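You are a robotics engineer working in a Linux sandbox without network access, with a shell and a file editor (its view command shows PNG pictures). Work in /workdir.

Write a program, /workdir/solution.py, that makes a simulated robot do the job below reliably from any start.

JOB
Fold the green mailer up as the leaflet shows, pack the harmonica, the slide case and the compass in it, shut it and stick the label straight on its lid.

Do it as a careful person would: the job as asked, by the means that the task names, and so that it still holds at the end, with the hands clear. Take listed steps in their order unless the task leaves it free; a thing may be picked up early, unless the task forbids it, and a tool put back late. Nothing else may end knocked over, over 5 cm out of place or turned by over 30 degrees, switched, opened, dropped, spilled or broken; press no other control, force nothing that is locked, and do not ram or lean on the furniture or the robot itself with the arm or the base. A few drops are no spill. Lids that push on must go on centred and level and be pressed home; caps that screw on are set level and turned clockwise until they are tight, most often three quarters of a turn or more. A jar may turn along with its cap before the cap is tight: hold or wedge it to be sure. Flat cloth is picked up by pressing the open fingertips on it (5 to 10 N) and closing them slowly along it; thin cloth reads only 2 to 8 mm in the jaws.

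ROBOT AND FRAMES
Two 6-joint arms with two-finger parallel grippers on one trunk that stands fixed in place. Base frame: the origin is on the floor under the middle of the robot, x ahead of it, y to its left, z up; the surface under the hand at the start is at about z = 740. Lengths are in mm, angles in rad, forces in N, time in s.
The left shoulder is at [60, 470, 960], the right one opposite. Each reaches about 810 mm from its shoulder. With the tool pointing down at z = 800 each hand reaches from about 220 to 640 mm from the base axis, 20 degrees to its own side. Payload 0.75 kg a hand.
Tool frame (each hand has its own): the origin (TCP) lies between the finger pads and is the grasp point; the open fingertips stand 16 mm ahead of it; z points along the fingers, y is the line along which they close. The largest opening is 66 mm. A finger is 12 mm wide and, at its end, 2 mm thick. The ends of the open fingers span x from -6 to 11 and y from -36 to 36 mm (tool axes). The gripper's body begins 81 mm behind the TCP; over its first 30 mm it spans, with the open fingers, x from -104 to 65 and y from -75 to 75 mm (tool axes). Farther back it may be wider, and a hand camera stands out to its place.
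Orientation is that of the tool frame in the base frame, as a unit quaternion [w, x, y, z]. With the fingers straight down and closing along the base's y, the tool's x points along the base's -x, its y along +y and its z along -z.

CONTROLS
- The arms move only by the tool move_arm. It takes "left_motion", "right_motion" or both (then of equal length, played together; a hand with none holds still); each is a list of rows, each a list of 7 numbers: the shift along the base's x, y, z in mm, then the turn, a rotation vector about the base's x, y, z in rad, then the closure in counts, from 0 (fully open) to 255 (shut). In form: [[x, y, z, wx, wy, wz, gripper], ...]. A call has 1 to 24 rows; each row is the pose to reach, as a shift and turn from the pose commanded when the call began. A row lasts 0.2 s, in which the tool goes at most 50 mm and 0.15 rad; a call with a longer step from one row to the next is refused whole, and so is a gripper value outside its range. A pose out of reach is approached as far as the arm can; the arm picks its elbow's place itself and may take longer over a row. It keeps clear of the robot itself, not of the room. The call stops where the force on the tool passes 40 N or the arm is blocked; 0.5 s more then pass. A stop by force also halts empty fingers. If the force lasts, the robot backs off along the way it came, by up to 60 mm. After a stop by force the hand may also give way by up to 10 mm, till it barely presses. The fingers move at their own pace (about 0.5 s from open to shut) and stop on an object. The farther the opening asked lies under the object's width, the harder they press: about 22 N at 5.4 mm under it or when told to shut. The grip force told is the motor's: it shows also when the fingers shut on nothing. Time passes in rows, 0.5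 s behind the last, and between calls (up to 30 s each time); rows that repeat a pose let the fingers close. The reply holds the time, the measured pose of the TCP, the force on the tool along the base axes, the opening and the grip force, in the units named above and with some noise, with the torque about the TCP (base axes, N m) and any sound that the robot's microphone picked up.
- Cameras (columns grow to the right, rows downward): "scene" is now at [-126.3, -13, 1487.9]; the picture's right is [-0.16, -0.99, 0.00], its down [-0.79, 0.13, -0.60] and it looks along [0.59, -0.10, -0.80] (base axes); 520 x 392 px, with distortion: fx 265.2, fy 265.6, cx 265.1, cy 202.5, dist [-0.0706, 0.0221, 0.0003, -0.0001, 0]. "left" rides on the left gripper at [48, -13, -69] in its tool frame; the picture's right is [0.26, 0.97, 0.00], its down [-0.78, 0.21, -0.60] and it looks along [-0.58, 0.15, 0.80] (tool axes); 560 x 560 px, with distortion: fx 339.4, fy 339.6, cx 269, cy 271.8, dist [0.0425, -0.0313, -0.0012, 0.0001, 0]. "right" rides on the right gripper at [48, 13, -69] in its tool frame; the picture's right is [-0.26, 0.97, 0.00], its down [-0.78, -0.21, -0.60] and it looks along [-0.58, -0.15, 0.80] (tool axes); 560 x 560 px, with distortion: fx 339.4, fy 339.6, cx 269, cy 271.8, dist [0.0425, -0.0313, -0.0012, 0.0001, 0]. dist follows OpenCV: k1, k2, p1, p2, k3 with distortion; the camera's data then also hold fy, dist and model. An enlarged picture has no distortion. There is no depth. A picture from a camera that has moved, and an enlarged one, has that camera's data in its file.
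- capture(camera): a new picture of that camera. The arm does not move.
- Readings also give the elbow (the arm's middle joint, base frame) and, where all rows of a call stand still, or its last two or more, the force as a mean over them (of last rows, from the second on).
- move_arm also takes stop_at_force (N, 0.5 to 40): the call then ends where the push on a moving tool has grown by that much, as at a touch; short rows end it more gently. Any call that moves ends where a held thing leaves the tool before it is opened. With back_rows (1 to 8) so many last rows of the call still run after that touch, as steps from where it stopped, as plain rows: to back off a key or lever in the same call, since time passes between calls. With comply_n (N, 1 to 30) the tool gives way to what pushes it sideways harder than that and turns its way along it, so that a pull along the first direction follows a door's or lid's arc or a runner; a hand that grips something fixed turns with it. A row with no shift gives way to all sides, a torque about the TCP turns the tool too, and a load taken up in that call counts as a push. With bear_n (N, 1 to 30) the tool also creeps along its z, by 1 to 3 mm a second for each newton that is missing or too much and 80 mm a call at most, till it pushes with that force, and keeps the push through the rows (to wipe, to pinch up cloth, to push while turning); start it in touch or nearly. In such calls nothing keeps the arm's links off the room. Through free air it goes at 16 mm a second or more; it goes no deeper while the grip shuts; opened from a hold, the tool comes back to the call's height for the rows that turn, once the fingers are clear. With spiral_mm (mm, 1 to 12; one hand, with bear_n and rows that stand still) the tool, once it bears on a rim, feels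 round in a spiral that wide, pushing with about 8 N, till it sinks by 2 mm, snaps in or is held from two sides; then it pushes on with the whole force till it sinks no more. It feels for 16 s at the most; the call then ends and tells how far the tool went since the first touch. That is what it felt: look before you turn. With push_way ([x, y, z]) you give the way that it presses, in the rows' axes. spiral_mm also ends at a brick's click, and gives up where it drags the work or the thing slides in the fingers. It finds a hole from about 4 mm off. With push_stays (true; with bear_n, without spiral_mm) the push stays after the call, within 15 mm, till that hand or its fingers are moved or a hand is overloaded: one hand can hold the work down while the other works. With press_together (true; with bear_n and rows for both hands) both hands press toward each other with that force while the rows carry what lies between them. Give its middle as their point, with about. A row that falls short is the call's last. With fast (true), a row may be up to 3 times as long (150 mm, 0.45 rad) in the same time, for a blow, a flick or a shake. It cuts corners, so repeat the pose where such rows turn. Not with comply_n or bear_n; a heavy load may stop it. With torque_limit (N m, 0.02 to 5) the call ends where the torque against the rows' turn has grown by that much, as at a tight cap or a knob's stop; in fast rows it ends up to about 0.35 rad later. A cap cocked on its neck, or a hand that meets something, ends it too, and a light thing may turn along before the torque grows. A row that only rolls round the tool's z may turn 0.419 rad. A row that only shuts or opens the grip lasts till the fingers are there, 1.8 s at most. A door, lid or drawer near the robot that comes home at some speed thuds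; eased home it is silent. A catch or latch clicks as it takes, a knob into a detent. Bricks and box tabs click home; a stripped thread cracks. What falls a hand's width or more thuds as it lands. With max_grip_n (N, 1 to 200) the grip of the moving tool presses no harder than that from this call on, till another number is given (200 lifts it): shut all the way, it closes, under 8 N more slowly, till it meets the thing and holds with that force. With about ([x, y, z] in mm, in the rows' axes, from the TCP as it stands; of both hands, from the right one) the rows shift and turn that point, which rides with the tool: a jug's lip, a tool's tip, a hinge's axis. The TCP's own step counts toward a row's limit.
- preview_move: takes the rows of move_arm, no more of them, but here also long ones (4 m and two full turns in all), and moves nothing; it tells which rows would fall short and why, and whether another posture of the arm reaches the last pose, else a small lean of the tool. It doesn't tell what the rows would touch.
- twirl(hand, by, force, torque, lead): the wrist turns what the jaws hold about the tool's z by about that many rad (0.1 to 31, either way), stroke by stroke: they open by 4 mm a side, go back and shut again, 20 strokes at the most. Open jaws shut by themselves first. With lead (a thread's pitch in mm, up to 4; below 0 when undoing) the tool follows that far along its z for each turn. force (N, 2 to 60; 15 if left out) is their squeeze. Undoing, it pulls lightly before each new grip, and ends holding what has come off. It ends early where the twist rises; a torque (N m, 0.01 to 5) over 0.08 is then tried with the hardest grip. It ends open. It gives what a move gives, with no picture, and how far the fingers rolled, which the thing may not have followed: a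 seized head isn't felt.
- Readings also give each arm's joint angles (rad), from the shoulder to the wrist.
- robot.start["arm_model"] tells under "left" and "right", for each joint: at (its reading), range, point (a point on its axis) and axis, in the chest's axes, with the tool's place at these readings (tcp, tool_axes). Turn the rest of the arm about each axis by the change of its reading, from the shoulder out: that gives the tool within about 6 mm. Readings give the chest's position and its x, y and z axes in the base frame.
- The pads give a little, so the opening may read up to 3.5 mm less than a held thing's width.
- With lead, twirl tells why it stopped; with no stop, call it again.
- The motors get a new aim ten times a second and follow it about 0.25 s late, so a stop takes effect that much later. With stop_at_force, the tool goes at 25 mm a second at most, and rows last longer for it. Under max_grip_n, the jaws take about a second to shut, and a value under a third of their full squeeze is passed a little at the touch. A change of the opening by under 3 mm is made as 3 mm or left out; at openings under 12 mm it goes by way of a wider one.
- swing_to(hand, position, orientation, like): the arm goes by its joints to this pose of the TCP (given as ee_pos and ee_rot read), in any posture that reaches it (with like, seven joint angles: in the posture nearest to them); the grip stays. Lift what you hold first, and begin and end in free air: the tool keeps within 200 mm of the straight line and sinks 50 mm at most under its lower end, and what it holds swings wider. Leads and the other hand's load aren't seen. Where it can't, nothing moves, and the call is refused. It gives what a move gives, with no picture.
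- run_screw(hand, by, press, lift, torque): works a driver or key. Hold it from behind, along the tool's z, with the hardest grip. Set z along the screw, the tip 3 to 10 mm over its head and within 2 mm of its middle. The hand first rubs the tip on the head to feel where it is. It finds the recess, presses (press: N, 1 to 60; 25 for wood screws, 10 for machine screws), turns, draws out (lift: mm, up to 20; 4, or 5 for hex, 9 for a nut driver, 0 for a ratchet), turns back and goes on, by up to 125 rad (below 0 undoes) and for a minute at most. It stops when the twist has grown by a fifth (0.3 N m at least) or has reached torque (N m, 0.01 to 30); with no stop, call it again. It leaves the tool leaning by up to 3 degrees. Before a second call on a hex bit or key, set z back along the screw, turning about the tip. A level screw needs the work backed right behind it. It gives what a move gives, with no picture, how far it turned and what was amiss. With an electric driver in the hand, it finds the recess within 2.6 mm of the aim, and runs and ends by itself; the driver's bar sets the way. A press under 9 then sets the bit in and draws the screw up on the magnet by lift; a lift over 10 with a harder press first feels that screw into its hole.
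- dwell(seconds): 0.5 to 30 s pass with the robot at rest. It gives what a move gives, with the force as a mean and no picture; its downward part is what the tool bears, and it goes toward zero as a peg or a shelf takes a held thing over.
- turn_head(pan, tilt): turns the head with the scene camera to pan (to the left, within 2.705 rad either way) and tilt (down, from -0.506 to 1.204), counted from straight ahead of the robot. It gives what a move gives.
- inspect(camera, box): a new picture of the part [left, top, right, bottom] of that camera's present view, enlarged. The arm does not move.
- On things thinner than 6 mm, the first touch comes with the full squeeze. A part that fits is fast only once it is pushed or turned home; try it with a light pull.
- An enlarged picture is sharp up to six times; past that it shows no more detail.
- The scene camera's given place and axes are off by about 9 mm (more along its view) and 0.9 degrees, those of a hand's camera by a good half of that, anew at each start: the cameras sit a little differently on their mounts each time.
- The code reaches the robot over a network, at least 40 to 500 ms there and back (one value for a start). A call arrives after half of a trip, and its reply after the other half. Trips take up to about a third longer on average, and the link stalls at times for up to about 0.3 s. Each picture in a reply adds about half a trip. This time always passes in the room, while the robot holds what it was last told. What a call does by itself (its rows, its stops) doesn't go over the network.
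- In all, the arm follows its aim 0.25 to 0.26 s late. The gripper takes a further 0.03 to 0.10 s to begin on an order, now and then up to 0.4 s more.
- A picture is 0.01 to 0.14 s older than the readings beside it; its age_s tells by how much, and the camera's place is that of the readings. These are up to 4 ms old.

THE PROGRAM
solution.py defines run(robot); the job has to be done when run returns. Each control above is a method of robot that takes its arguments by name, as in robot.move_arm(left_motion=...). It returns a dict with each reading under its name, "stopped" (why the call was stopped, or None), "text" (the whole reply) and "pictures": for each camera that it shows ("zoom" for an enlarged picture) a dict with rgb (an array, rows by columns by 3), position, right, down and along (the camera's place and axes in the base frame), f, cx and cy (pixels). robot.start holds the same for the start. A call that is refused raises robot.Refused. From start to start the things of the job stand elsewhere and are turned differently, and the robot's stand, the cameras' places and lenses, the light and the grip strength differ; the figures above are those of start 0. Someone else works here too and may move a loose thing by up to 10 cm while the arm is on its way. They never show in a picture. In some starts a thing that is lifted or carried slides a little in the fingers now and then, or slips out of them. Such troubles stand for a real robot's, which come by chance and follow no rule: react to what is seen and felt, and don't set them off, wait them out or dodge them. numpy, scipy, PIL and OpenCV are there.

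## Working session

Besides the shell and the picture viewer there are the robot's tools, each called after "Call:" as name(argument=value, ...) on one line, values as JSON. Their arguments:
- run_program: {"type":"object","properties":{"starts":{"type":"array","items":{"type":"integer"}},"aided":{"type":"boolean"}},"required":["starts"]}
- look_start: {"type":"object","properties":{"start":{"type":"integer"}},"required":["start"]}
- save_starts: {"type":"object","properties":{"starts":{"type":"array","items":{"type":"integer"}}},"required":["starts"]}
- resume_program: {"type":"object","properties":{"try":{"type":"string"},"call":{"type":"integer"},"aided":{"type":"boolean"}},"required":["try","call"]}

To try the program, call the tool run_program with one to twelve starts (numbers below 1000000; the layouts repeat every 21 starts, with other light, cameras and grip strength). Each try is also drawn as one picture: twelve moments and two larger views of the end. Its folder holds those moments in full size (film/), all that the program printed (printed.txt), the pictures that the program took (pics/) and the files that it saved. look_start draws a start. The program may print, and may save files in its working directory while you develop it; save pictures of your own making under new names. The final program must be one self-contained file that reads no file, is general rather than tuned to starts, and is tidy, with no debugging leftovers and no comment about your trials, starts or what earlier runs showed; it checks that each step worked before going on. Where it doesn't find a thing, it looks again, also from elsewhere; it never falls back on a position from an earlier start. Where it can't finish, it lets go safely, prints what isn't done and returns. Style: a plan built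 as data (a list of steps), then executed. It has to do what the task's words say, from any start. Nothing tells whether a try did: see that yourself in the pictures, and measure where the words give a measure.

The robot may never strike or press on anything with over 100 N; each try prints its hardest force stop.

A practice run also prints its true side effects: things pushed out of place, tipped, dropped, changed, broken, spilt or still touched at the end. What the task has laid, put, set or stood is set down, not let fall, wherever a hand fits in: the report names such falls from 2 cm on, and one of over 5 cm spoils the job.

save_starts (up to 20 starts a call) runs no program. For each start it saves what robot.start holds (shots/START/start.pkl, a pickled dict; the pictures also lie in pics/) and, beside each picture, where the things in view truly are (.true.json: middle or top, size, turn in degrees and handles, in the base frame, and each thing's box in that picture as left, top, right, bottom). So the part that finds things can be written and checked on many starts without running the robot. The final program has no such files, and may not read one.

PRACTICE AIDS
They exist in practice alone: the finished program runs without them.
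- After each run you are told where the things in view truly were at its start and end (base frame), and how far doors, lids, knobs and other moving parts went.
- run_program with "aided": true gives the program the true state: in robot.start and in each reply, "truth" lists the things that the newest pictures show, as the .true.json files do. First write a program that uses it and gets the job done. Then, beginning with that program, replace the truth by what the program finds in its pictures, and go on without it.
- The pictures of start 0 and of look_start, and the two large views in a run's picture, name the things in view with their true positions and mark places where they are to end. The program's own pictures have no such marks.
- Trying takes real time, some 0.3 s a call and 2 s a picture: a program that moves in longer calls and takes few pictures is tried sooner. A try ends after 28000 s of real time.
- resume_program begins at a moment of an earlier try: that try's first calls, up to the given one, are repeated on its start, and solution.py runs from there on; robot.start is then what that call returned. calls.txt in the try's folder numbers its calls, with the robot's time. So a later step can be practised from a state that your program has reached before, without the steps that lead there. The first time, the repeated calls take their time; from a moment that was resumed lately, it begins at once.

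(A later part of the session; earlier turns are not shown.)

```bash
cd /workdir; cat src/30_vision.py src/35_calibration.py src/40_things.py
```

```text
# ---------------------------------------------------------------- pictures

def camera_axes(view):
    u, _, v = np.linalg.svd(np.c_[view["right"], view["down"], view["along"]])
    return u @ v


def placed(view, position, axes):
    return {**view, "position": position, "right": axes[:, 0], "down": axes[:, 1], "along": axes[:, 2]}


def nudged(view, change):
    """The view with its camera turned by change[:3] and shifted by change[3:]."""
    return placed(view, view["position"] + change[3:], spin(change[:3]) @ camera_axes(view))


def project(view, points):
    ray = (np.asarray(points, float) - view["position"]) @ camera_axes(view)
    x, y = ray[..., 0] / ray[..., 2], ray[..., 1] / ray[..., 2]
    if view.get("dist") is not None:
        k1, k2, p1, p2, k3 = view["dist"]
        r = x * x + y * y
        gain = 1 + k1 * r + k2 * r ** 2 + k3 * r ** 3
        x, y = (x * gain + 2 * p1 * x * y + p2 * (r + 2 * x * x),
                y * gain + p1 * (r + 2 * y * y) + 2 * p2 * x * y)
    return np.stack([view["f"] * x + view["cx"], view.get("fy", view["f"]) * y + view["cy"]], -1)


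def blur(image, sigma):
    return cv2.GaussianBlur(np.asarray(image, np.float32), (0, 0), sigma)


def blobs(mask, size):
    """The parts of a mask that are at least size pixels thick."""
    return cv2.morphologyEx(mask.astype(np.uint8), cv2.MORPH_OPEN, np.ones((size, size)))


def green_and_hidden(view):
    """How much each pixel is green card (0 to 1), and where an arm hides the card."""
    rgb = blur(view["rgb"], .6)
    light = rgb.mean(-1)
    green = rgb[..., 1] - (rgb[..., 0] + rgb[..., 2]) / 2
    tint = blur(green, 1) / (blur(light, 1) + 8)
    plain = tint < .2
    bright = plain & (light > np.percentile(light[plain], 55))
    table_tint, table_light = np.median(tint[bright]), np.median(light[bright])
    dark = plain & (light < table_light * np.where(tint < table_tint - .025, .85, .66))
    hidden = cv2.dilate(blobs(dark, 7), np.ones((7, 7)))
    level = np.clip((green / (light + 8) - table_tint - .07) / .18, 0, 1)
    return level * (rgb[..., 0] < rgb[..., 1]), hidden > 0


def green_backdrop(view):
    """Points behind the work that look green in a view, as the leaflet's drawings do."""
    points = lattice([660], range(-400, 400, 3), range(745, 1100, 3))
    return points[map_coordinates(green_and_hidden(view)[0], project(view, points).T[::-1], order=1) > .15]


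# ---------------------------------------------------------------- following the mailer

POSE = ("x", "y", "yaw")


class Tracker:
    """Fits a drawing of the mailer to one picture, but for the backdrop and the room between the
    covered points. A state is a dict of x, y, yaw and the folds."""

    def __init__(self, view, backdrop, covered=()):
        self.view = view
        self.green, hidden = green_and_hidden(view)
        self.weight = np.float32(~hidden)
        for x, y in np.int32(project(view, backdrop)).tolist():
            cv2.circle(self.weight, (x, y), int(view["f"] / 250), 0, -1)
        if len(covered):
            cv2.fillConvexPoly(self.weight, cv2.convexHull(np.int32(project(view, covered))), 0)

    def frames(self, state):
        rot, origin = frame((state["x"], state["y"], np.radians(state["yaw"])))
        return {name: (rot @ r, rot @ t + origin) for name, (r, t) in fold_frames(state).items()}

    def cuts_in_view(self, state):
        """For each panel, the pieces of cut edge that face the camera and that no panel hides."""
        frames, eye = self.frames(state), self.view["position"]
        middles = np.vstack([at_height(CUTS[n][:, :2].mean(1), CARD / 2) @ r.T + t for n, (r, t) in frames.items()])
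        normals = np.vstack([at_height(CUTS[n][:, 2], 0) @ r.T for n, (r, _) in frames.items()])
        seen = ((eye - middles) * normals).sum(1) > 0
        for name, (rot, shift) in frames.items():
            points, ways = (middles - shift) @ rot, (eye - middles) @ rot
            share = (CARD / 2 - points[:, 2]) / (ways[:, 2] + 1e-9)
            seen &= ~((share > .002) & within(PANELS[name].outline, points + share[:, None] * ways))
        stops = np.cumsum([len(CUTS[name]) for name in frames])[:-1]
        return {name: CUTS[name][mask] for name, mask in zip(frames, np.split(seen, stops))}

    def draw(self, state, cuts):
        """The mailer's green faces as 1, with the table and the brown cut edges as 0."""
        faces, edges = [], []
        for name, (rot, shift) in self.frames(state).items():
            outline, ends = PANELS[name].outline, cuts[name][:, :2]
            faces.append(np.vstack([at_height(outline, 0), at_height(outline, CARD)]) @ rot.T + shift)
            edges.append(np.hstack([at_height(ends, .5), at_height(ends[:, ::-1], CARD - .5)]) @ rot.T + shift)
        image = np.zeros(self.green.shape, np.uint8)
        pixels = np.int32(project(self.view, np.vstack(faces)) * 16)
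        for corners in np.split(pixels, np.cumsum([len(f) for f in faces])[:-1]):
            cv2.fillConvexPoly(image, cv2.convexHull(corners), 1, shift=4)
        cv2.fillPoly(image, np.int32(project(self.view, np.vstack(edges)) * 16), 0, shift=4)
        return image

    def difference(self, state, cuts, sigma):
        step = max(1, int(sigma))
        image = (self.draw(state, cuts) - self.green) * self.weight
        return blur(cv2.resize(image, None, fx=1 / step, fy=1 / step, interpolation=cv2.INTER_AREA),
                    sigma / step).ravel() * step

    def cost(self, state, sigma=2):
        return float((self.difference(state, self.cuts_in_view(state), sigma) ** 2).sum())

    def scan(self, state, names):
        """The state with the best angles of these folds, sought coarsely together and then finely one by one."""
        for group, step in [(names, 10), *[([name], 3) for name in names]]:
            choices = product(*[range(0, 190 if "roll" in name else 125, step) for name in group])
            state = min(({**state, **dict(zip(group, angles))} for angles in choices), key=self.cost)
        return state

    def jump(self, state):
        """The state shifted and turned to where it covers most of the picture's green."""
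        small = dict(dsize=None, fx=.25, fy=.25, interpolation=cv2.INTER_AREA)
        pad = 40
        score = np.pad(cv2.resize((2 * self.green - 1) * self.weight, **small), pad)
        here = np.array([state["x"], state["y"], TABLE])
        pixels_per_mm = (project(self.view, here + np.eye(3)[:2]) - project(self.view, here)).T
        best = []
        for turn in range(-42, 43, 6):
            turned = {**state, "yaw": state["yaw"] + turn}
            shape = cv2.resize(np.float32(self.draw(turned, self.cuts_in_view(turned))), **small)
            _, peak, _, at = cv2.minMaxLoc(cv2.matchTemplate(score, shape, cv2.TM_CCORR))
            dx, dy = np.linalg.solve(pixels_per_mm, (np.array(at) - pad) * 4.0)
            best.append((peak, {**turned, "x": state["x"] + dx, "y": state["y"] + dy}))
        return max(best, key=lambda b: b[0])[1]

    def refine(self, state, spread, sigmas=(8, 8, 4, 4, 2, 2)):
        """Gauss-Newton on the values named in spread, each held to its start by that spread."""
        names, start = list(spread), dict(state)
        pull = np.array([1 / spread[n] for n in names])
        for sigma in sigmas:
            cuts = self.cuts_in_view(state)
            error = self.difference(state, cuts, sigma)
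            columns = []
            for name in names:
                d = (1 + sigma / 4) * (.4 if name == "yaw" else .8 if name in POSE else 1.5)
                low, high = (self.difference({**state, name: state[name] + e}, cuts, sigma) for e in (-d, d))
                columns.append((high - low) / (2 * d))
            slope, moved = np.array(columns), np.array([state[n] - start[n] for n in names])
            change = np.linalg.solve(slope @ slope.T / 4 + np.diag(pull ** 2), -slope @ error / 4 - pull ** 2 * moved)
            state = {**state, **{n: state[n] + c for n, c in zip(names, change)}}
        return state

    def misfit(self, state):
        """The area in which drawing and picture plainly differ, as a share of the green."""
        wrong = blobs(abs(self.draw(state, self.cuts_in_view(state)) - self.green) * self.weight > .7, 5)
        return wrong.sum() / max(1, self.green.sum())


# ---------------------------------------------------------------- calibration on the flat blank

HALF_OUTLINE = (
    [(0, -104.5), (6, -106), (10, -110.5), (11, -115.3), (96, -115.3), (96, -113.8), (122.5, -111.8), (148, -97.8),
     (148, -63.5), (145, -60.5), (130, -60.5)],
    [(150, -58), (158, -58), (158, -54), (220.5, -51), (220.5, 51), (158, 54), (158, 58), (150, 58)],
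    [(145, 60.5), (148, 63.5), (148, 97.8), (122.5, 111.8), (104, 113.2)],
    [(105, 123.5), (115, 133.5), (126, 147.5), (137, 164), (137, 201.5), (89, 218), (88.5, 225.5), (83, 226),
     (83, 254), (81, 263.5), (76, 271), (68.5, 276), (59, 278), (0, 278)])
Match = namedtuple("Match", "points pixels normals change")


def outline_samples():
    """Points along the flat blank's upper edge, and the outward normals there."""
    samples = []
    for run in HALF_OUTLINE:
        for a, b in zip(np.array(run), np.array(run[1:])):
            along, length = unit(b - a), np.linalg.norm(b - a)
            count = int((length - 3) / 4)
            for d in 1.5 + (np.arange(count) + .5) * (length - 3) / max(1, count):
                samples += [[(s * x, y) for x, y in (a + d * along, along[::-1] * [1, -1])] for s in HAND]
    samples = np.array(samples)
    return at_height(samples[:, 0], CARD), at_height(samples[:, 1], 0)


def match_outline(view, pose, spread):
    """Find the blank's outline in a view, while correcting its camera by about spread (rad, mm)."""
    points, outward = outline_samples()
    world, beyond, further = (to_world(pose, points + d) for d in (0, outward / 2, np.cross(UP, outward) / 2))
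    rgb = blur(view["rgb"], .7)
    green, light = rgb[..., 1] - (rgb[..., 0] + rgb[..., 2]) / 2, rgb.mean(-1)
    card = blur(green, .7) > .24 * (blur(light, .7) + 8)
    if card.sum() < 500:
        return None
    dark = cv2.dilate(blobs((light < .75 * np.median(light[card])) & ~card, 11), np.ones((11, 11)))
    change, each = np.zeros(6), np.arange(len(points))
    for reach in (60, 40, 25, 12, 6, 3, 3):
        camera = nudged(view, change)
        pixels = project(camera, world)
        normals = (project(camera, further) - pixels)[:, ::-1] * [1, -1]
        normals *= (np.sign(((project(camera, beyond) - pixels) * normals).sum(1))
                    / np.linalg.norm(normals, axis=1))[:, None]
        steps = np.arange(-reach - 2, reach + 2.1, .5)
        probes = (pixels[:, None] + steps[:, None] * normals[:, None]).transpose(2, 0, 1)[::-1]
        levels = map_coordinates(green, probes, order=1, mode="nearest")
        drops = (levels[:, :-4] - levels[:, 4:]) * (map_coordinates(dark, probes, order=0, cval=1)[:, 2:-2] == 0)
        best = np.clip(np.argmax(drops * (1 - .3 * abs(steps[2:-2]) / reach), 1), 1, drops.shape[1] - 2)
        a, b, c = (drops[each, best + d] for d in (-1, 0, 1))
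        found = steps[2:-2][best] + np.clip((a - c) / np.minimum(a - 2 * b + c, -1e-6), -2, 2) / 4
        good = (b > .2 * np.median(green[card])) & ((world - camera["position"]) @ camera["along"] > 20)
        good &= (pixels > 3).all(1) & (pixels < np.array(green.shape[::-1]) - 4).all(1)
        if good.sum() < 12:
            return None
        pixels = pixels + found[:, None] * normals

        def misses(c):
            return ((project(nudged(view, c), world[good]) - pixels[good]) * normals[good]).sum(1)

        def residuals(c):
            r = misses(c) / max(.5, reach / 8)
            return np.r_[np.sign(r) * np.sqrt(np.log1p(r * r)), c / np.repeat(spread, 3)]

        change = least_squares(residuals, change, x_scale=np.repeat([.01, 2], 3)).x
    if np.median(abs(misses(change))) > .6:
        return None
    kept = each[good][abs(misses(change)) < 1.5]
    return Match(points[kept], pixels[kept], normals[kept], change)


def hand_view(side, joints, view, errors):
    """A hand's picture with its camera where the joints' offsets and the mount's errors put it."""
    (read_tcp, read_axes), (tcp, axes) = (forward(side, q)[:2] for q in (joints, joints + errors[:6]))
    return placed(view, tcp + axes @ (read_axes.T @ (view["position"] - read_tcp) + errors[9:]),
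                  axes @ spin(errors[6:9]) @ read_axes.T @ camera_axes(view))


def solve_errors(rig, sightings, pose, first_pose):
    """Set both arms' errors to what fits all (side, joints, view, match) best; return the blank's pose."""
    spread = np.r_[np.radians([.5, .5, .7, 2.5, 2.5, 2.5]), [.008] * 3, [3] * 3]

    def residuals(x):
        errors = {LEFT: x[3:15], RIGHT: x[15:]}
        parts = [(x[:3] - first_pose) / [20, 20, .03], x[3:15] / spread, x[15:] / spread]
        for side, joints, view, match in sightings:
            pixels = project(hand_view(side, joints, view, errors[side]), to_world(x[:3], match.points))
            parts.append(((pixels - match.pixels) * match.normals).sum(1) * np.sqrt(20 / len(pixels)))
        return np.concatenate(parts)

    x = least_squares(residuals, np.r_[pose, rig.arms[LEFT].errors, rig.arms[RIGHT].errors],
                      x_scale=np.r_[1, 1, .003, ([.003] * 9 + [1] * 3) * 2], max_nfev=8).x
    rig.arms[LEFT].errors, rig.arms[RIGHT].errors = x[3:15], x[15:]
    return x[:3]


# ---------------------------------------------------------------- finding the other things

class Block(namedtuple("Block", "pose size base")):
    """An upright box that stands base mm above the table. Its length lies along its frame's x."""

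    def points(self):
        spans = [np.linspace(-s / 2, s / 2, int(s / 12) + 2) for s in self.size]
        return to_world(self.pose, lattice(*spans) + [0, 0, self.base + self.size[2] / 2])

    def covers(self, point):
        return (abs(to_local(self.pose, point)[:2]) < np.array(self.size[:2]) / 2).all()


Patch = namedtuple("Patch", "pose length width fullness")
Item = namedtuple("Item", "size round inset coloured colour")
ITEMS = {
    "harmonica": Item((100, 27, 18), False, (86, 23), (5, 13), lambda top: (top.red - .8 * top.yellow - .05) / .15),
    "slide case": Item((54, 54, 17), False, (44, 27), (0, 7), lambda top: (top.yellow - abs(top.red) - .3) / .3),
    "compass": Item((50, 50, 16), True, (47, 47), (1, 14), lambda top: (top.yellow + top.red - .6) / .25),
}
BOARD_TOP = 8
LABEL_SIZE = (50, 76, 1)
FEEDER_SIZE = (120, 118, 75)
FEEDER_BEHIND_LABEL = 45
WHOLE_TABLE = ((180, -700), (800, 700))


class TopView:
    """The colours of a picture on a level grid, height mm above the table, between two corners."""

    def __init__(self, view, corners, height, pitch=.5):
        (x0, y0), (x1, y1) = corners
        self.pitch = pitch
        self.grid = np.stack(np.meshgrid(np.arange(x0, x1, pitch), np.arange(y0, y1, pitch), [TABLE + height]), -1)[:, :, 0]
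        pixels = np.float32(project(view, self.grid))
        pixels[(self.grid - view["position"]) @ view["along"] < 30] = -9
        red, green, blue = cv2.split(cv2.remap(blur(view["rgb"], .7), pixels, None, cv2.INTER_LINEAR))
        self.light = (red + green + blue) / 3
        self.yellow = (np.minimum(red, green) - blue) / (self.light + 10)
        self.red = (red - green) / (self.light + 10)
        self.wood = (self.yellow > .15) & (self.red > .07)

    def patches(self, mask, thinnest, gap):
        """The rectangles round the parts of a mask that are thick enough, joined over gaps."""
        mask = blobs(mask, int(thinnest / self.pitch))
        count, labels = cv2.connectedComponents(cv2.dilate(mask, np.ones((int(gap / self.pitch) + 1,) * 2)))
        found = []
        for k in range(1, count):
            hull = cv2.convexHull(np.float32(self.grid[(labels == k) & (mask > 0)][:, :2]))
            (x, y), (a, b), angle = cv2.minAreaRect(hull)
            found.append(Patch(np.array([x, y, np.radians(angle + 90 * (a < b))]), max(a, b), min(a, b),
                               cv2.contourArea(hull) / (a * b + 1)))
        return found


def best_patch(patches, length, width, tolerance):
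    def misfit(patch):
        return max(abs(patch.length - length), abs(patch.width - width))

    return min((p for p in patches if misfit(p) < tolerance), key=misfit, default=None)


def draw_item(item, yaw, slant, pitch):
    """An item's coloured rim and sides as a view with this slant shows them at the level of its top."""
    def outline(size):
        corners = [cos_sin(a) for a in range(0, 360, 10)] if item.round else [(1, 1), (-1, 1), (-1, -1), (1, -1)]
        return (np.array(corners) * size[:2] / 2) @ rot_z(yaw)[:2, :2].T

    half = int((max(item.size) / 2 + 18) / pitch)
    image = np.zeros((2 * half + 1, 2 * half + 1), np.uint8)
    for size, depths, value in ((item.size, item.coloured, 1), (item.inset, (0, item.coloured[0]), 0)):
        points = np.vstack([outline(size) + slant * depth for depth in depths])
        cv2.fillConvexPoly(image, cv2.convexHull(np.int32((points / pitch + half) * 16)), value, shift=4)
    return blur(image, 1)


def match_item(view, item, corners, base, yaws, pitch):
    """How well, and at which pose, an item's drawing fits between two corners."""
    top = TopView(view, corners, base + item.size[2], pitch)
    colour = blur(np.clip(item.colour(top), 0, 1), 1)
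    ray = view["position"] - top.grid.mean((0, 1))
    fits = []
    for yaw in yaws:
        drawing = draw_item(item, yaw, ray[:2] / ray[2], pitch)
        shared, own = (cv2.filter2D(a, -1, b, borderType=cv2.BORDER_CONSTANT) for a, b in (
            (colour, drawing), (colour ** 2, np.float32(blur(drawing, 4 / pitch) > .01))))
        scores = 2 * shared / (own + (drawing ** 2).sum())
        at = np.unravel_index(scores.argmax(), scores.shape)
        fits.append((scores[at], *top.grid[at][:2], np.radians(yaw)))
    return max(fits)


def around(place, reach):
    return np.array(place[:2]) + np.outer([-1, 1], [reach, reach])


def find_item(view, name, corners, least_fit):
    """An item as a block that lies on the board or on the table, or None."""
    item, base = ITEMS[name], BOARD_TOP
    _, *place, yaw = match_item(view, item, corners, base, range(0, 1 if item.round else 180, 6), 1.5)
    near = around(place, max(item.size) / 2 + 20)
    if TopView(view, near, base, 2).wood.mean() < .15:
        base = 0
    yaws = [0] if item.round else np.degrees(yaw) + np.arange(-6, 7)
    fit, *pose = match_item(view, item, near, base, yaws, .5)
    return Block(np.array(pose), item.size, base) if fit > least_fit else None


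def find_label(view, corners, height=FEEDER_SIZE[2]):
    """The pose of the label at a height, with y along it and away from the robot, or None."""
    top = TopView(view, corners, height)
    paper = cv2.morphologyEx(top.light, cv2.MORPH_CLOSE, np.ones((7, 7)))
    patches = [patch for share in (.9, .85, .78, .7)
               for patch in top.patches(paper > share * np.percentile(paper, 99.5), 1.5, 0)]
    patch = best_patch(patches, *LABEL_SIZE[1::-1], 9)
    return patch and np.array([*patch.pose[:2], (patch.pose[2] + np.pi / 2) % np.pi - np.pi])


def feeder_under(label):
    """The feeder together with the label that hangs over its front."""
    depth = FEEDER_BEHIND_LABEL + (FEEDER_SIZE[1] + LABEL_SIZE[1]) / 2
    middle = to_world(label, [0, (depth - LABEL_SIZE[1]) / 2, 0])
    return Block(np.r_[middle[:2], label[2]], (FEEDER_SIZE[0], depth, FEEDER_SIZE[2]), 0)


def find_board(view):
    top = TopView(view, WHOLE_TABLE, BOARD_TOP, 2)
    patch = best_patch(top.patches(top.wood, 10, 0), 260, 160, 70)
    return patch and Block(patch.pose, (patch.length, patch.width, BOARD_TOP), 0)


def leaflet_points(view):
    """Points that fill the room above the pale paper at the back of the table."""
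    top = TopView(view, ((560, -350), (780, 350)), 0, 3)
    pale = (top.light > 1.25 * np.percentile(top.light, 35)) & (top.yellow < .15)
    foot = top.grid[::4, ::4][blobs(cv2.morphologyEx(np.uint8(pale), cv2.MORPH_CLOSE, np.ones((5, 5))), 7)[::4, ::4] > 0]
    return (foot + np.arange(0, 200, 25)[:, None, None] * UP).reshape(-1, 3)
```

```bash
cd /workdir; cat src/50_job.py src/55_survey.py src/60_handling.py
```

```text
# ---------------------------------------------------------------- the robot at its table

class Job:
    """The robot and what it knows of the table. Aims are given in the mailer's frame, with x
    towards the side of the hand that they are for."""

    def __init__(self, robot):
        self.robot, self.rig = robot, Rig(robot)
        self.state = {"x": 350, "y": 0, "yaw": -90, **dict.fromkeys(FOLDS, 0)}
        self.scene, self.scene_error = None, np.zeros(6)
        self.things = {}
        self.leaflet = self.backdrop = self.covered = NO_POINTS
        self.load, self.taken_from = {LEFT: (), RIGHT: ()}, None

    @property
    def pose(self):
        return np.array([self.state["x"], self.state["y"], np.radians(self.state["yaw"])])

    @pose.setter
    def pose(self, pose):
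        self.state.update(x=pose[0], y=pose[1], yaw=np.degrees(pose[2]))

    def overview(self):
        self.scene = self.robot.capture(camera="scene")["pictures"]["scene"]
        return nudged(self.scene, self.scene_error)

    def zoom(self, points, margin=30):
        """An enlarged scene picture of these points and margin mm around them."""
        view = nudged(self.scene, self.scene_error)
        pixels = project(view, points)
        border = margin * view["f"] / np.linalg.norm(np.mean(points, 0) - view["position"])
        box = np.clip([pixels.min(0) - border, pixels.max(0) + border], 0, view["rgb"].shape[1::-1])
        reply = self.robot.inspect(camera="scene", box=[int(v) for v in box.ravel()])
        return nudged(reply["pictures"]["zoom"], self.scene_error)

    def hand_picture(self, side):
        arm = self.rig.arms[side]
        return hand_view(side, arm.joints, self.robot.capture(camera=HAND[side])["pictures"][HAND[side]], arm.errors)

    def search(self):
        """Find the mailer anew in the whole scene."""
        tracker = Tracker(self.overview(), self.backdrop)
        self.state = tracker.refine(tracker.jump(tracker.jump(self.state)), dict(x=30, y=30, yaw=10), (4, 4, 2, 1))

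    def look(self, *changed, **spread):
        """Update the mailer's pose and folds. The changed folds may be anywhere; spread tells
        by how many degrees others may have moved."""
        standing = {wall: 3 for wall in ("front", "back") if self.state[wall] > 30}
        spread = {"x": 10, "y": 10, "yaw": 5, **standing, **dict.fromkeys(changed, 10), **spread}
        for _ in range(3):
            tracker = Tracker(self.zoom(card_points(self.pose, self.state)), self.backdrop,
                              to_world(self.pose, self.covered))
            state = tracker.refine(tracker.scan(self.state, changed), spread)
            if tracker.misfit(state) < .1:
                self.state = state
                return
            self.search()
        raise Failed("the mailer is not to be made out")

    def zoom_on(self, corners, height):
        return self.zoom(at_height(lattice(*np.transpose(corners), [0])[:, :2], TABLE + height), 0)

    def scan_table(self, find, height, first_areas):
        """What find(view, corners) gives first, in these areas and then all over the table."""
        tiles = [around((x, y), 190) for x in (370, 620) for y in (-400, 400, -150, 150, -600, 600)]
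        for corners in [*first_areas, *tiles]:
            found = find(self.zoom_on(corners, height), corners)
            if found is not None:
                return found
        return None

    def locate_item(self, name):
        known = [self.things[n] for n in (name, "board") if n in self.things]
        block = self.scan_table(lambda view, corners: find_item(view, name, corners, .72), BOARD_TOP,
                                [around(thing.pose, 180) for thing in known])
        if block is None:
            raise Failed(f"the {name} is not to be found")
        self.things[name] = block
        return block

    def locate_label(self):
        label = self.scan_table(find_label, FEEDER_SIZE[2], [around(self.things["feeder"].pose, 150)]
                                if "feeder" in self.things else [around((400, 330), 190)])
        if label is None:
            raise Failed("the label is not to be found")
        self.things["feeder"] = feeder_under(label)
        return label

    def locate_things(self):
        view = self.overview()
        self.leaflet, self.backdrop, board = leaflet_points(view), green_backdrop(view), find_board(view)
        if board:
            self.things["board"] = board
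        self.locate_label()
        for name in ITEMS:
            self.locate_item(name)

    def surroundings(self):
        return np.vstack([self.leaflet, *[thing.points() for thing in self.things.values()]])

    def obstacles(self):
        return np.vstack([card_points(self.pose, self.state), self.surroundings()])

    def go(self, side, aim, bent_up=False):
        """Take a hand through free air to an aim in the base frame."""
        stops = Router(self.rig, side, self.obstacles(), self.load[side]).route(postures(side, aim)[bent_up])
        for start, end in zip(stops, stops[1:]):
            for joints in np.linspace(start, end, int(abs(end - start).max() / .9) + 2)[1:]:
                self.rig.swing(side, joints)

    def park(self, *sides):
        for side in sides or HAND:
            if np.linalg.norm(self.rig.arms[side].aim.tip - home(side).tip) > 1:
                self.go(side, home(side))

    def travel(self, side, aim, bent_up=False, pose=None):
        self.go(side, aim.based(self.pose if pose is None else pose, side), bent_up)

    def confirm(self):
        """Make sure that the mailer has not been moved."""
        before = self.pose
        self.look()
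        demand(np.linalg.norm((self.pose - before) * [1, 1, 100]) < 12, "the mailer was moved")

    def hover(self, aims):
        for side, aim in aims.items():
            self.travel(side, aim)
        self.confirm()

    def here(self, side):
        return self.rig.arms[side].aim.seen_from(self.pose, side)

    def together(self, ways, pose=None, **options):
        pose = self.pose if pose is None else pose
        return self.rig.move({side: [aim.based(pose, side) for aim in aims] for side, aims in ways.items()}, **options)

    def move(self, side, *aims, **options):
        return self.together({side: aims}, **options)

# ---------------------------------------------------------------- step: get to know the room

Viewpoint = namedtuple("Viewpoint", "swivel tilt roll ahead aside distance")
VIEWPOINTS = [Viewpoint(*v) for v in (
    (20, 15, 0, 60, 80, 330), (70, 10, -50, 0, 40, 300), (80, 35, 40, 60, 60, 260), (45, 0, 70, 40, 100, 330),
    (90, 25, -100, 20, 120, 260), (60, 30, 0, -20, 150, 220), (30, 20, -130, 40, 120, 300))]


def view_aim(side, pose, view):
    axes = rot_z(side * view.swivel) @ rot_y(-view.tilt) @ rot_z(-side * view.roll) @ DOWN
    target = np.array([pose[0] + view.ahead, pose[1] - side * view.aside, TABLE])
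    tip = target - axes @ (view.distance * unit([-.35, -.1 * side, .93]) + [48, 0, -69] - TIP)
    tip[0] = max(tip[0], 290)
    inward = unit((shoulder(side) - tip) * [1, 1, 0])
    aims = [Aim(tip + d * inward, axes) for d in range(0, 200, 10)]
    return next((aim for aim in aims if freedom(side, [aim]) > 14), None)


def survey(job):
    """Find the blank and the things, and learn the arms' and cameras' errors from views of the blank."""
    job.park(RIGHT, LEFT)
    job.rig.read(job.robot.turn_head(pan=0.0, tilt=.95))
    job.search()
    job.look()
    job.locate_things()
    first_pose, sightings = job.pose, []
    for side in HAND:
        arm = job.rig.arms[side]
        for viewpoint in VIEWPOINTS:
            aim = view_aim(side, job.pose, viewpoint)
            if aim is None:
                continue
            job.go(side, aim)
            view = job.robot.capture(camera=HAND[side])["pictures"][HAND[side]]
            match = match_outline(hand_view(side, arm.joints, view, arm.errors), job.pose, (.08, 15))
            if match:
                sightings.append((side, arm.joints, view, match))
                job.pose = solve_errors(job.rig, sightings, job.pose, first_pose)
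        job.park(side)
        if sum(s[0] == side for s in sightings) < 4:
            raise Failed("too few views of the blank")
    pose, job.pose = job.pose, first_pose
    job.look()
    if np.linalg.norm((job.pose - first_pose) * [1, 1, 200]) > 3:
        raise Failed("the blank was moved")
    job.pose = pose
    for _ in range(2):
        match = match_outline(job.zoom(card_points(pose, {})), pose, (.02, 10))
        if match is None:
            raise Failed("the blank is not to be made out")
        job.scene_error = job.scene_error + match.change
    job.locate_things(); note(job, job.zoom(job.backdrop, 10) and 'leaflet')


# ---------------------------------------------------------------- holding and moving the mailer

SQUARE = -np.pi / 2
ACROSS, DEEP = np.eye(3)[:2]


def leaning(azimuth, tilt, roll):
    """Fingers down, with the hand's body tilted towards an azimuth and rolled about the fingers."""
    return rot_z(azimuth) @ rot_y(tilt) @ tool_axes(-UP, -DEEP) @ rot_z(roll)


def sideways(tilt, bracket_in_front=False):
    """Fingers down and closing across the mailer, with the hand's body tilted to the right."""
    return leaning(0, tilt, -90 if bracket_in_front else 90)


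def by_finger(point, axes, width, towards, force=(0, 0, 0)):
    """The aim that puts at a point the one fingertip which lies towards that side of the hand."""
    return Aim(point - axes[:, 1] * np.sign(axes[:, 1] @ towards) * width / 2, axes, width, force)


def on_card(x, y, axes):
    """The shut fingertips in touch with card that lies on the table."""
    return Aim(np.array([x, y, CARD + 6 * abs(axes[2, 0]) + 2 * abs(axes[2, 1])]), axes, 0)


def press_on(job, aims, force, approach=100 * UP):
    """Bring each hand down on its aim and keep it pressing."""
    job.hover({side: aim.shifted(approach) for side, aim in aims.items()})
    job.together({s: [a.shifted(.7 * approach), a.shifted(.06 * approach)] for s, a in aims.items()})
    job.together({s: [a, a.pushing(-force * UP)] for s, a in aims.items()}, step=3)
    job.confirm()


def lift_off(job, *sides, approach=100 * UP):
    eased = {side: job.here(side).pushing((0, 0, 0)) for side in sides}
    job.together({side: [aim, aim.shifted(approach)] for side, aim in eased.items()})


def wrist_bend(job, side, aims):
    """Whether these aims are better reached with the wrist bent up."""
    based = [aim.based(job.pose, side) for aim in aims]
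    return bool(freedom(side, based, True) > freedom(side, based, False))


UNDER_LID = np.array([0, -45, 130])
FLOOR_BRACE = Aim(np.array([0, -6, 4.0]), rot_x(12) @ sideways(0, True), OPEN)


def sliding_grips(job):
    """Where to press to slide the mailer, how hard and from where to come. Two hands can turn it.
    With things in it, it is not pressed but pinched by its front wall."""
    if job.state["lid"] > 70:
        return {RIGHT: Aim(np.array([0, 0, 60.0]), leaning(0, 20, 0), OPEN)}, 14, 70 * UP
    if len(job.covered):
        return {RIGHT: Aim(np.array([24, -56.5, 40]), rot_x(10) @ leaning(0, 0, 0), 24)}, 0, 70 * UP
    if max(job.state["left outer"], job.state["right outer"]) > 15:
        return {RIGHT: FLOOR_BRACE}, 14, UNDER_LID
    x, y, axes = (75, 70, sideways(25)) if job.state["back"] < 10 else (125, -18, sideways(4, True))
    return {side: on_card(x, y, rot_z(side * (-90 - job.state["yaw"])) @ axes) for side in HAND}, 12, 90 * UP


class Crowding:
    """Rates places of the mailer by how close they bring it, and hands at work on it, to the
    things, the trunk and the ends of the joints. The work is a list of (side, aims)."""

    def __init__(self, job, work):
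        self.work, self.tree = work, cKDTree(job.surroundings())
        self.card = to_local(job.pose, card_points(job.pose, job.state))[::2]
        aims = [aim.mirrored(side) for side, aims in work for aim in aims]
        self.centres = np.vstack([a.tip + (hand_balls(a.width)[:, :3] - TIP) @ a.axes.T for a in aims])
        self.radii = np.tile(hand_balls(0)[:, 3], len(aims))

    def of_card(self, pose):
        return max(0, 15 - self.tree.query(to_world(pose, self.card), distance_upper_bound=15)[0].min()) ** 2

    def __call__(self, pose):
        room = (free_room(self.tree, to_world(pose, self.centres)) - self.radii).min()
        free = min(max(freedom(side, [a.based(pose, side) for a in aims], bent_up) for bent_up in (False, True))
                   for side, aims in self.work)
        return self.of_card(pose) + max(0, 12 - room) ** 2 + max(0, 12 - free) ** 2


def slide_mailer(job, goal, crowding):
    grips, force, approach = sliding_grips(job)
    start, middle = job.pose, (job.pose + goal) / 2
    detours = [np.r_[middle[:2] + (dx, dy), yaw] for dx in (0, -30) for dy in (0, -30, 30)
               for yaw in (middle[2], start[2], goal[2])]
    path = min((np.vstack([np.linspace(start, via, 5)[:-1], np.linspace(via, goal, 5)]) for via in detours),
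               key=lambda poses: sum(map(crowding.of_card, poses)) + np.linalg.norm(poses[4] - middle) / 3)
    press_on(job, grips, force, approach)
    if not force:
        job.move(RIGHT, grips[RIGHT].opened(0), hold=3, max_grip_n=18)
    ways = {}
    for side, grip in grips.items():
        tips = np.array([grip.based(pose, side).tip for pose in path])
        ways[side] = [Aim(b, grip.based(start, side).axes, None, force * (.3 * unit(b - a + 1e-6 * UP) - UP))
                      for a, b in zip(tips, tips[1:])]
    job.rig.move(ways, step=10)
    job.pose = goal
    if not force:
        job.move(RIGHT, grips[RIGHT], hold=2, max_grip_n=200)
    lift_off(job, *grips, approach=approach)
    job.park()


def make_room(job, *work):
    """With the hands out of the way, see where the mailer is, and slide it to where there is room
    for the work."""
    job.park()
    for _ in range(4):
        job.look()
        crowding, turnable = Crowding(job, work), len(sliding_grips(job)[0]) == 2
        askew = turnable and abs(job.pose[2] - SQUARE) > np.radians(6)
        if not askew and crowding(job.pose) < 20:
            return
        xs = range(345, 430, 10)
        places = lattice(xs, range(-130, 131, 10), [SQUARE if turnable else job.pose[2]])
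        costs = np.array([crowding(place) for place in places])
        if not askew and min(costs) > .6 * crowding(job.pose) - 15:
            return
        nearby = cv2.blur(np.minimum(costs, 200).reshape(len(xs), -1), (3, 3), borderType=cv2.BORDER_REPLICATE).ravel()
        costs += nearby / 2 + np.linalg.norm(places - job.pose, axis=1) / 20
        slide_mailer(job, places[costs.argmin()], crowding)
    raise Failed("the mailer does not slide to a free place")
```

```bash
cd /workdir; cat src/65_walls.py src/70_sides.py
```

```text
# ---------------------------------------------------------------- steps: front wall, back wall, ears

class Flat(namedtuple("Flat", "hinge outward length axes")):
    """A panel that lies on the table, and the open hand whose outer finger works at its cut edge."""

    def at(self, angle, beyond=0, off=-1, press=0, lift=0, width=OPEN):
        cos, sin = cos_sin(angle)
        along, normal = cos * self.outward + sin * UP, cos * UP - sin * self.outward
        point = [*self.hinge, CARD / 2 + 6 * abs(self.axes[2, 0])] + (self.length + beyond) * along + off * normal
        return by_finger(point, self.axes, width, self.outward, lift * normal - press * along)


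def pry(job, side, flat, top, press, seconds):
    """Stand a finger on the table, press it against the cut edge and take the edge up along its arc."""
    beside = flat.at(0, 8)
    job.travel(side, beside.shifted(70 * UP))
    job.move(side, beside.shifted(50 * UP), beside.shifted(6 * UP))
    job.move(side, beside, beside.pushing(-5 * UP), step=2.5)
    job.move(side, flat.at(0, 6, press=2, lift=-4), flat.at(0, press=press, lift=-4), step=2.5)
    job.move(side, *[flat.at(a, press=np.interp(a, (0, 40), (press, min(press, 9))), lift=1) for a in np.linspace(0, top, 9)], step=4)
    job.rig.wait(seconds)
    job.move(side, flat.at(.7 * top, press=4), flat.at(.5 * top, 4), flat.at(.4 * top, 14), step=10)


FRONT_WALL = Flat((20, -56.5), -DEEP, 58.8, rot_x(12) @ leaning(0, 0, 180))
FRONT_HOLD = on_card(-10, 19, leaning(32, 38, -150))
HANDLE = "right back ear"
BACK_EAR = Flat((95, 82), ACROSS, 53, sideways(10))
BACK_HOLD = on_card(0, 20, leaning(-78, 28, -170))
FLOOR_HOLD = on_card(34, -2, leaning(-70, 18, -158))


def behind_front(angle, force=0):
    """The outer finger behind the front wall, with its tip well past the wall's edge."""
    beyond, off, press, width = (np.interp(angle, (0, 12, 30, 60, 90, 120), values) for values in (
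        (-1, -2, -5, -7, -8, -8), (-1, -9, -9, -6, -2, -2), (1.7, 1.7, 1.2, .6, 0, 0), (66, 66, 66, 60, 40, 20)))
    return FRONT_WALL.at(angle, beyond, off, force * press, force, width)


def nipping(tilt, down=0, width=61):
    """The inner fingertip on the floor beside the front crease, the outer one at the wall's cut edge."""
    return by_finger(np.array([45, -53, 4.0]), rot_x(-tilt) @ leaning(0, 0, 180), width, DEEP, -down * UP)


def front_work():
    return [(RIGHT, [nipping(10), nipping(32)]), (LEFT, [FRONT_HOLD]),
            (RIGHT, [behind_front(9).shifted(-12 * DEEP), behind_front(90), behind_front(140)])]


def square_blank(job):
    make_room(job, *front_work())


def nip_front(job):
    """Squeeze the wall's edge against a finger that presses on the floor, and roll the hand about that finger."""
    start = nipping(-2.5, 0, OPEN)
    job.hover({RIGHT: start.shifted(70 * UP)})
    job.move(RIGHT, start.shifted(45 * UP), start.shifted(6 * UP))
    job.confirm()
    job.rig.settle(RIGHT)
    job.move(RIGHT, start, start.pushing(-19 * UP), step=2.5)
    job.move(RIGHT, nipping(-2.5, 19, 63).opened(50), hold=4, max_grip_n=11)
    job.move(RIGHT, *[nipping(*stage).opened(50) for stage in ((8, 19), (20, 17), (32, 15))], turn=.06)
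    job.rig.wait(12)
    job.move(RIGHT, nipping(17, 8).opened(50), turn=.06)
    job.move(RIGHT, nipping(17, 8).opened(OPEN), hold=1, max_grip_n=200)
    job.move(RIGHT, nipping(10).shifted(-8 * DEEP + 5 * UP).opened(OPEN), nipping(0).shifted(-15 * DEEP + 70 * UP).opened(OPEN),
             step=12)


def raise_front(job):
    make_room(job, *front_work())
    if job.state["front"] < 9:
        nip_front(job)
        job.state["front"] = 15
        job.park()
        job.look("front")
        demand(job.state["front"] >= 9, "the front wall did not come up")
    press_on(job, {LEFT: FRONT_HOLD}, 21)
    start = job.state["front"]
    job.travel(RIGHT, behind_front(start).shifted(50 * UP - 12 * DEEP))
    job.move(RIGHT, behind_front(start).shifted(-12 * DEEP), step=12)
    job.move(RIGHT, *[behind_front(a, 4) for a in np.linspace(start, 140, 14)], step=6)
    job.rig.wait(20)
    job.move(RIGHT, *[behind_front(a) for a in np.linspace(130, 68, 5)], step=10)
    job.move(RIGHT, job.here(RIGHT).shifted(60 * UP))
    job.state["front"] = 80
    lift_off(job, LEFT)
    job.park()
    job.look("front")
    demand(job.state["front"] > 70, "the front wall does not stand")


def round_ear(wall, ear=None, out=11, off=0, width=0, lift=0, down=0):
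    """The jaws round the back wall's right ear, with the lower fingertip out mm from its crease.
    As the wall rises, the hand lays the ear flat and swings up, clear of the table."""
    slant, swing = (np.interp(wall, (0, 20, 45, 60, 85, 146), angles)
                    for angles in ((43, 38, 26, 16, 0, -9), (0, 0, 8, 17, 34, 34)))
    ear = slant if ear is None else ear
    point = on_panel({"back": wall, HANDLE: ear}, HANDLE, 95 + out, 98, off)
    frames = fold_frames({"back": wall, HANDLE: max(ear, slant - width / 5)})
    axes = rot_x(-max(0, wall - 125) / 2) @ frames[HANDLE][0] @ tool_axes([*np.negative(cos_sin(swing)), 0], UP)
    return Aim(np.maximum(point, (0, 0, 5)) + axes[:, 1] * width / 2, axes, width,
               lift * frames["back"][0][:, 2] - down * UP)


def back_work():
    return [(RIGHT, [BACK_EAR.at(0, 8)]), (LEFT, [BACK_HOLD]),
            (RIGHT, [round_ear(0, 30, 70, -22, OPEN).shifted(80 * UP), *map(round_ear, (0, 45, 85, 146))])]


def raise_back(job):
    """The lid hangs on the back wall's edge, so the wall is folded by a pinch on its ear."""
    make_room(job, *back_work())
    wall = job.state["back"]
    if wall > 72:
        return
    press_on(job, {LEFT: BACK_HOLD}, 18)
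    for press in (9, 11, 8):
        if max(wall, job.state[HANDLE]) < 15:
            pry(job, RIGHT, BACK_EAR, 60, press, 6)
            job.move(RIGHT, BACK_EAR.at(26, 35).shifted(70 * UP))
            job.look(HANDLE)
    ear = job.state[HANDLE]
    demand(max(wall, ear) >= 15, "the back ear did not come up")
    beside = round_ear(wall, ear, 70, -22, OPEN)
    job.travel(RIGHT, beside.shifted(80 * UP + 15 * ACROSS), wrist_bend(job, RIGHT, back_work()[-1][1]))
    job.move(RIGHT, beside.shifted(25 * UP + 15 * ACROSS), beside, step=20)
    job.rig.settle(RIGHT)
    job.move(RIGHT, round_ear(wall, ear, 22, -7, OPEN), round_ear(wall, None, 13, -3, 24), step=6)
    job.move(RIGHT, round_ear(wall), hold=4, max_grip_n=22); peek(job, 'pinched')
    demand(1 < job.rig.arms[RIGHT].width < 7, "the back ear is not between the fingers")
    job.move(RIGHT, *[round_ear(a, lift=np.interp(a, (0, 15, 85), (0, 5, 2))) for a in np.linspace(wall, 85, 12)],
             step=6, turn=.06)
    job.move(RIGHT, round_ear(85, down=8))
    job.state.update({"back": 82, HANDLE: 0}); peek(job, '85')
    lift_off(job, LEFT, approach=70 * UP)
    job.park(LEFT)
    job.move(RIGHT, *[round_ear(a, down=np.interp(a, (120, 146), (8, 11))) for a in np.linspace(85, 146, 8)],
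             step=6, turn=.06); peek(job, '146')
    job.rig.wait(20)
    job.move(RIGHT, *[round_ear(a, down=5) for a in np.linspace(140, 88, 5)], round_ear(85), step=6, turn=.06)
    job.move(RIGHT, round_ear(85).opened(30), hold=1, max_grip_n=200)
    job.move(RIGHT, job.here(RIGHT).backed(80))
    job.park()
    job.look("back", HANDLE, lid=3)
    demand(job.state["back"] > 70, "the back wall does not stand")


class Tab(namedtuple("Tab", "name y tilt azimuths force")):
    """An ear or a wing. The shut fingers push it round at y, and swing between two azimuths."""

    def behind(self, state, angle, out=36, off=-4, push=0):
        name = part(RIGHT, self.name)
        rot, shift = fold_frames({**state, name: angle})[name]
        return Aim(rot @ [PANELS[name].hinge[0] + out, self.y, CARD / 2 + off] + shift,
                   leaning(np.interp(angle, (-10, 152), self.azimuths), self.tilt, 0), 0,
                   push * self.force * (rot[:, 2] - .5 * (angle < 60) * rot[:, 0]))

    def approach(self, state, angle):
        clear = self.behind(state, angle - 10, 45, -14)
        return [clear.shifted(35 * ACROSS + 95 * UP), clear.shifted(16 * ACROSS + 45 * UP), clear]

    def retreat(self, state):
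        clear = self.behind(state, 75, off=-14)
        return [*[self.behind(state, a) for a in np.linspace(OVERFOLD, 85, 4)], clear, clear.shifted(40 * ACROSS + 70 * UP)]


EARS = [Tab("back ear", 80, 55, (16, -17), 0), Tab("front ear", -80, 45, (-14, 5), 0)]
WINGS = [Tab("wing", 160, 55, (16, -16), 3)]
OVERFOLD = 152


def fold_tabs(job, side, tabs, hold, force, approach):
    """Fold a side's ears or its wing so far that they spring back to a right angle."""
    make_room(job, (-side, [hold]), *[(side, tab.approach(job.state, 0) + tab.retreat(job.state)) for tab in tabs])
    press_on(job, {-side: hold}, force, approach)
    for tab in tabs:
        start = job.state[part(side, tab.name)]
        if start > 80:
            continue
        way_in, way_out = tab.approach(job.state, start), tab.retreat(job.state)
        job.travel(side, way_in[0], wrist_bend(job, side, way_in + way_out))
        job.move(side, *way_in)
        job.move(side, *[tab.behind(job.state, a, push=1) for a in np.linspace(start, OVERFOLD, 11)], step=9)
        job.rig.wait(16)
        job.move(side, *way_out, step=14)
        job.state[part(side, tab.name)] = 90
    lift_off(job, -side, approach=approach)
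    job.park()
    names = [part(side, tab.name) for tab in tabs]
    job.look(*names, front=6, back=6)
    demand(min(job.state[name] for name in names) > 78, "the card springs back too far")


def fold_ears(job, side):
    fold_tabs(job, side, EARS, FLOOR_HOLD, 15, 110 * UP)


def fold_wing(job, side):
    fold_tabs(job, side, WINGS, FLOOR_BRACE, 22, UNDER_LID)


# ---------------------------------------------------------------- steps: the side walls

SIDE_WALL = Flat((159.6, 0), ACROSS, 61, sideways(10))


def on_end(y, z, width=OPEN, down=0, roll=0):
    """The flanks of the open fingers on the top edges of the ears, or on the finished side wall.
    The rear fingertip is at (y, z); a roll lifts the other one."""
    return by_finger(np.array([76, y, z]), leaning(-7, 68, roll), width, DEEP, -down * UP)


def inner_wall_back(folds, depth, off=-2):
    """The point depth mm from the inner wall's crease, and the way to push there. The folds are
    those of the outer wall, the rim and the inner wall."""
    cos, sin = cos_sin(np.cumsum([*folds, 90]))
    ways = np.array([cos, np.zeros(4), sin])
    return ways @ [58, 6.8, depth, off] + [98.2, 0, CARD / 2], ways[:, -1]


def lifting(point, way, lean, force=0, width=OPEN):
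    """The outer fingertip at a point, pushing that way."""
    return by_finger(np.array(point), sideways(lean), width, ACROSS, force * way)


def rolling(point, way, lean, force, width):
    """The inner fingertip at a point, pushing that way."""
    return by_finger(point - 3 * DEEP, rot_x(12) @ sideways(lean, True), width, -ACROSS, force * way)


def astride(z, lean, width, force=(0, 0, 0), x=100):
    """The jaws round the side wall, with the outer fingertip on its outside."""
    return by_finger(np.array([x, -3, z]), rot_x(12) @ sideways(lean, True), width, ACROSS, force)


UNDER_EDGE = [lifting((232, 0, 4), UP, 18), lifting((211, 0, 4), UP, 20), lifting((208, 0, 22), UP, 27, 1)]
STANDING_UP = [lifting(*inner_wall_back(folds, depth), lean, force) for folds, depth, lean, force in (
    ((25, 5, 22), 46, 35, 2), ((45, 8, 22), 37, 40, 2), ((70, 8, 20), 18, 48, 2), ((88, 8, 18), 7, 52, 3))]

CREASING = [lifting(*inner_wall_back((90, rim, 20), depth), 52, force, width)
            for rim, depth, force, width in ((20, 8, 9, OPEN), (48, 10, 11, 56))]


def raise_side(job, side):
    """Pry the side's edge off the table, get a finger under it and stand the outer wall up. A push
    close to the rim then folds the rim's crease, so that it yields before the inner wall's does."""
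    outer, roll = part(side, "outer"), part(side, "roll")
    make_room(job, (-side, [FLOOR_HOLD]), (side, [SIDE_WALL.at(0, 8), *UNDER_EDGE, *STANDING_UP, *CREASING]),
              *side_work(side))
    if job.state[outer] > 40:
        return
    press_on(job, {-side: FLOOR_HOLD}, 20, 110 * UP)
    job.travel(side, SIDE_WALL.at(15, 25).shifted(50 * UP))
    for top, press in ((40, 8), (46, 11), (50, 12)):
        if job.state[outer] + job.state[roll] < 9:
            pry(job, side, SIDE_WALL, top, press, 3)
            job.move(side, SIDE_WALL.at(15, 25).shifted(30 * UP))
            job.look(roll)
    demand(job.state[outer] + job.state[roll] >= 9, "the side wall's edge did not come up")
    job.move(side, UNDER_EDGE[0].shifted(8 * UP), step=12)
    job.move(side, *UNDER_EDGE, step=5)
    job.move(side, *STANDING_UP, step=7); peek(job, '90')
    job.move(side, *CREASING, step=2); peek(job, 'creased')
    job.rig.wait(12)
    job.move(side, STANDING_UP[2], lifting(*inner_wall_back((48, 5, 15), 25, -8), 45), step=8)
    job.move(side, job.here(side).backed(40).shifted(40 * UP))
    job.state[outer] = 55
    lift_off(job, -side, approach=110 * UP)
    job.park()
    job.look(outer, roll)
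    demand(job.state[outer] > 40, "the side wall springs back too far")


def stand_walls(job, side):
    """Draw the front and back walls nearly upright by their ears. Then draw them home one after
    the other and keep them there, with both fingers on the level part of the ears' edges."""
    job.hover({side: on_end(37, 120)})
    job.move(side, on_end(37, 110), on_end(37, 76), step=20)
    for _ in range(2):
        job.move(side, on_end(37, 68), on_end(37, 65, OPEN, 8), on_end(26, 60, 46, 8), step=1.5); peek(job, 'stroke')
        job.move(side, on_end(26, 62, 46), on_end(26, 76, 46), on_end(37, 76), step=5)
    job.state.update(front=84, back=80)
    job.look()
    job.move(side, on_end(42, 76, roll=7), on_end(42, 68, roll=7), step=5)
    job.move(side, on_end(42, 64, OPEN, 7, 7), on_end(30, 60, OPEN, 7, 7), step=1.5); peek(job, 'back')
    job.move(side, on_end(30, 60, OPEN, 8, 3), on_end(30, 60, 56, 10), turn=.015)
    job.state.update(front=90, back=90)
    job.look()


def rolling_at(folds, lean, width, force=4, depth=34, off=-2):
    return rolling(*inner_wall_back(folds, depth, off), lean, force, width)


def first_roll(outer, roll):
    """The inner finger comes down outside of the standing side and pushes it over."""
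    return [rolling_at((outer, roll / 2, roll / 2), 14, 40, 0, 46, -22), rolling_at((85, 8, 15), 18, OPEN, 2),
            rolling_at((90, 12, 18), 18, OPEN), rolling_at((90, 50, 20), 20, OPEN)]


LATER_ROLL = [astride(54, 20, OPEN, x=155), astride(50, 20, OPEN, x=135), astride(46, 20, OPEN, x=101)]
ROLLED = [rolling_at((90, 85, 25), 18, 56), astride(16, 12, 43, x=101), astride(13, 5, 32, x=101), astride(14, 5, 24)]


def side_work(side):
    return [(-side, [on_end(30, 60, 56)]), (side, [*first_roll(50, 18), *ROLLED, astride(16, -14, 10)])]


def stays_up(job, side):
    return job.state[part(side, "outer")] > 80


def lock_side(job, side):
    """Roll the inner wall in, pinch both walls together and rock the hand till both tabs click home."""
    outer, roll, was_up = part(side, "outer"), part(side, "roll"), stays_up(job, side)
    make_room(job, *side_work(side))
    if stays_up(job, -side):
        press_on(job, {-side: on_end(20, 65, 36)}, 10, 50 * UP)
    else:
        stand_walls(job, -side)
        peek(job, 'on ears')
    way = LATER_ROLL if was_up or job.state[roll] > 70 else first_roll(job.state[outer], job.state[roll])
    job.travel(side, way[0].shifted(40 * UP))
    job.move(side, *way[:-1], step=8); peek(job, 'up')
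    job.move(side, way[-1], step=6); peek(job, '50')
    job.move(side, ROLLED[0], step=6); peek(job, 'level')
    said = job.move(side, *ROLLED[1:3], step=4, turn=.05); peek(job, '32')
    said += job.move(side, ROLLED[3], step=2)
    said += job.move(side, astride(16, 5, 12).opened(0), step=2, hold=5, max_grip_n=200); peek(job, 'shut')
    for lean in (5, -2, -8, -14):
        if said.count("click") < 2:
            said += job.move(side, astride(16, lean, 10, -8 * UP).opened(0), hold=1, turn=.03); peek(job, str(lean))
    job.state.update({outer: 90, roll: 180})
    job.move(side, astride(16, 0, 10).opened(0), turn=.05)
    job.move(side, astride(16, 0, 10).opened(34), hold=2)
    job.move(side, job.here(side).backed(85), step=15)
    lift_off(job, -side, approach=60 * UP)
    job.park()
    job.look(outer, **{part(-side, ear.name): 5 for ear in EARS})
    demand(stays_up(job, side) and (was_up or "click" in said), "the side wall's tabs did not take")
    job.state.update({outer: 90, roll: 180, **{part(side, ear.name): 90 for ear in EARS}})
```

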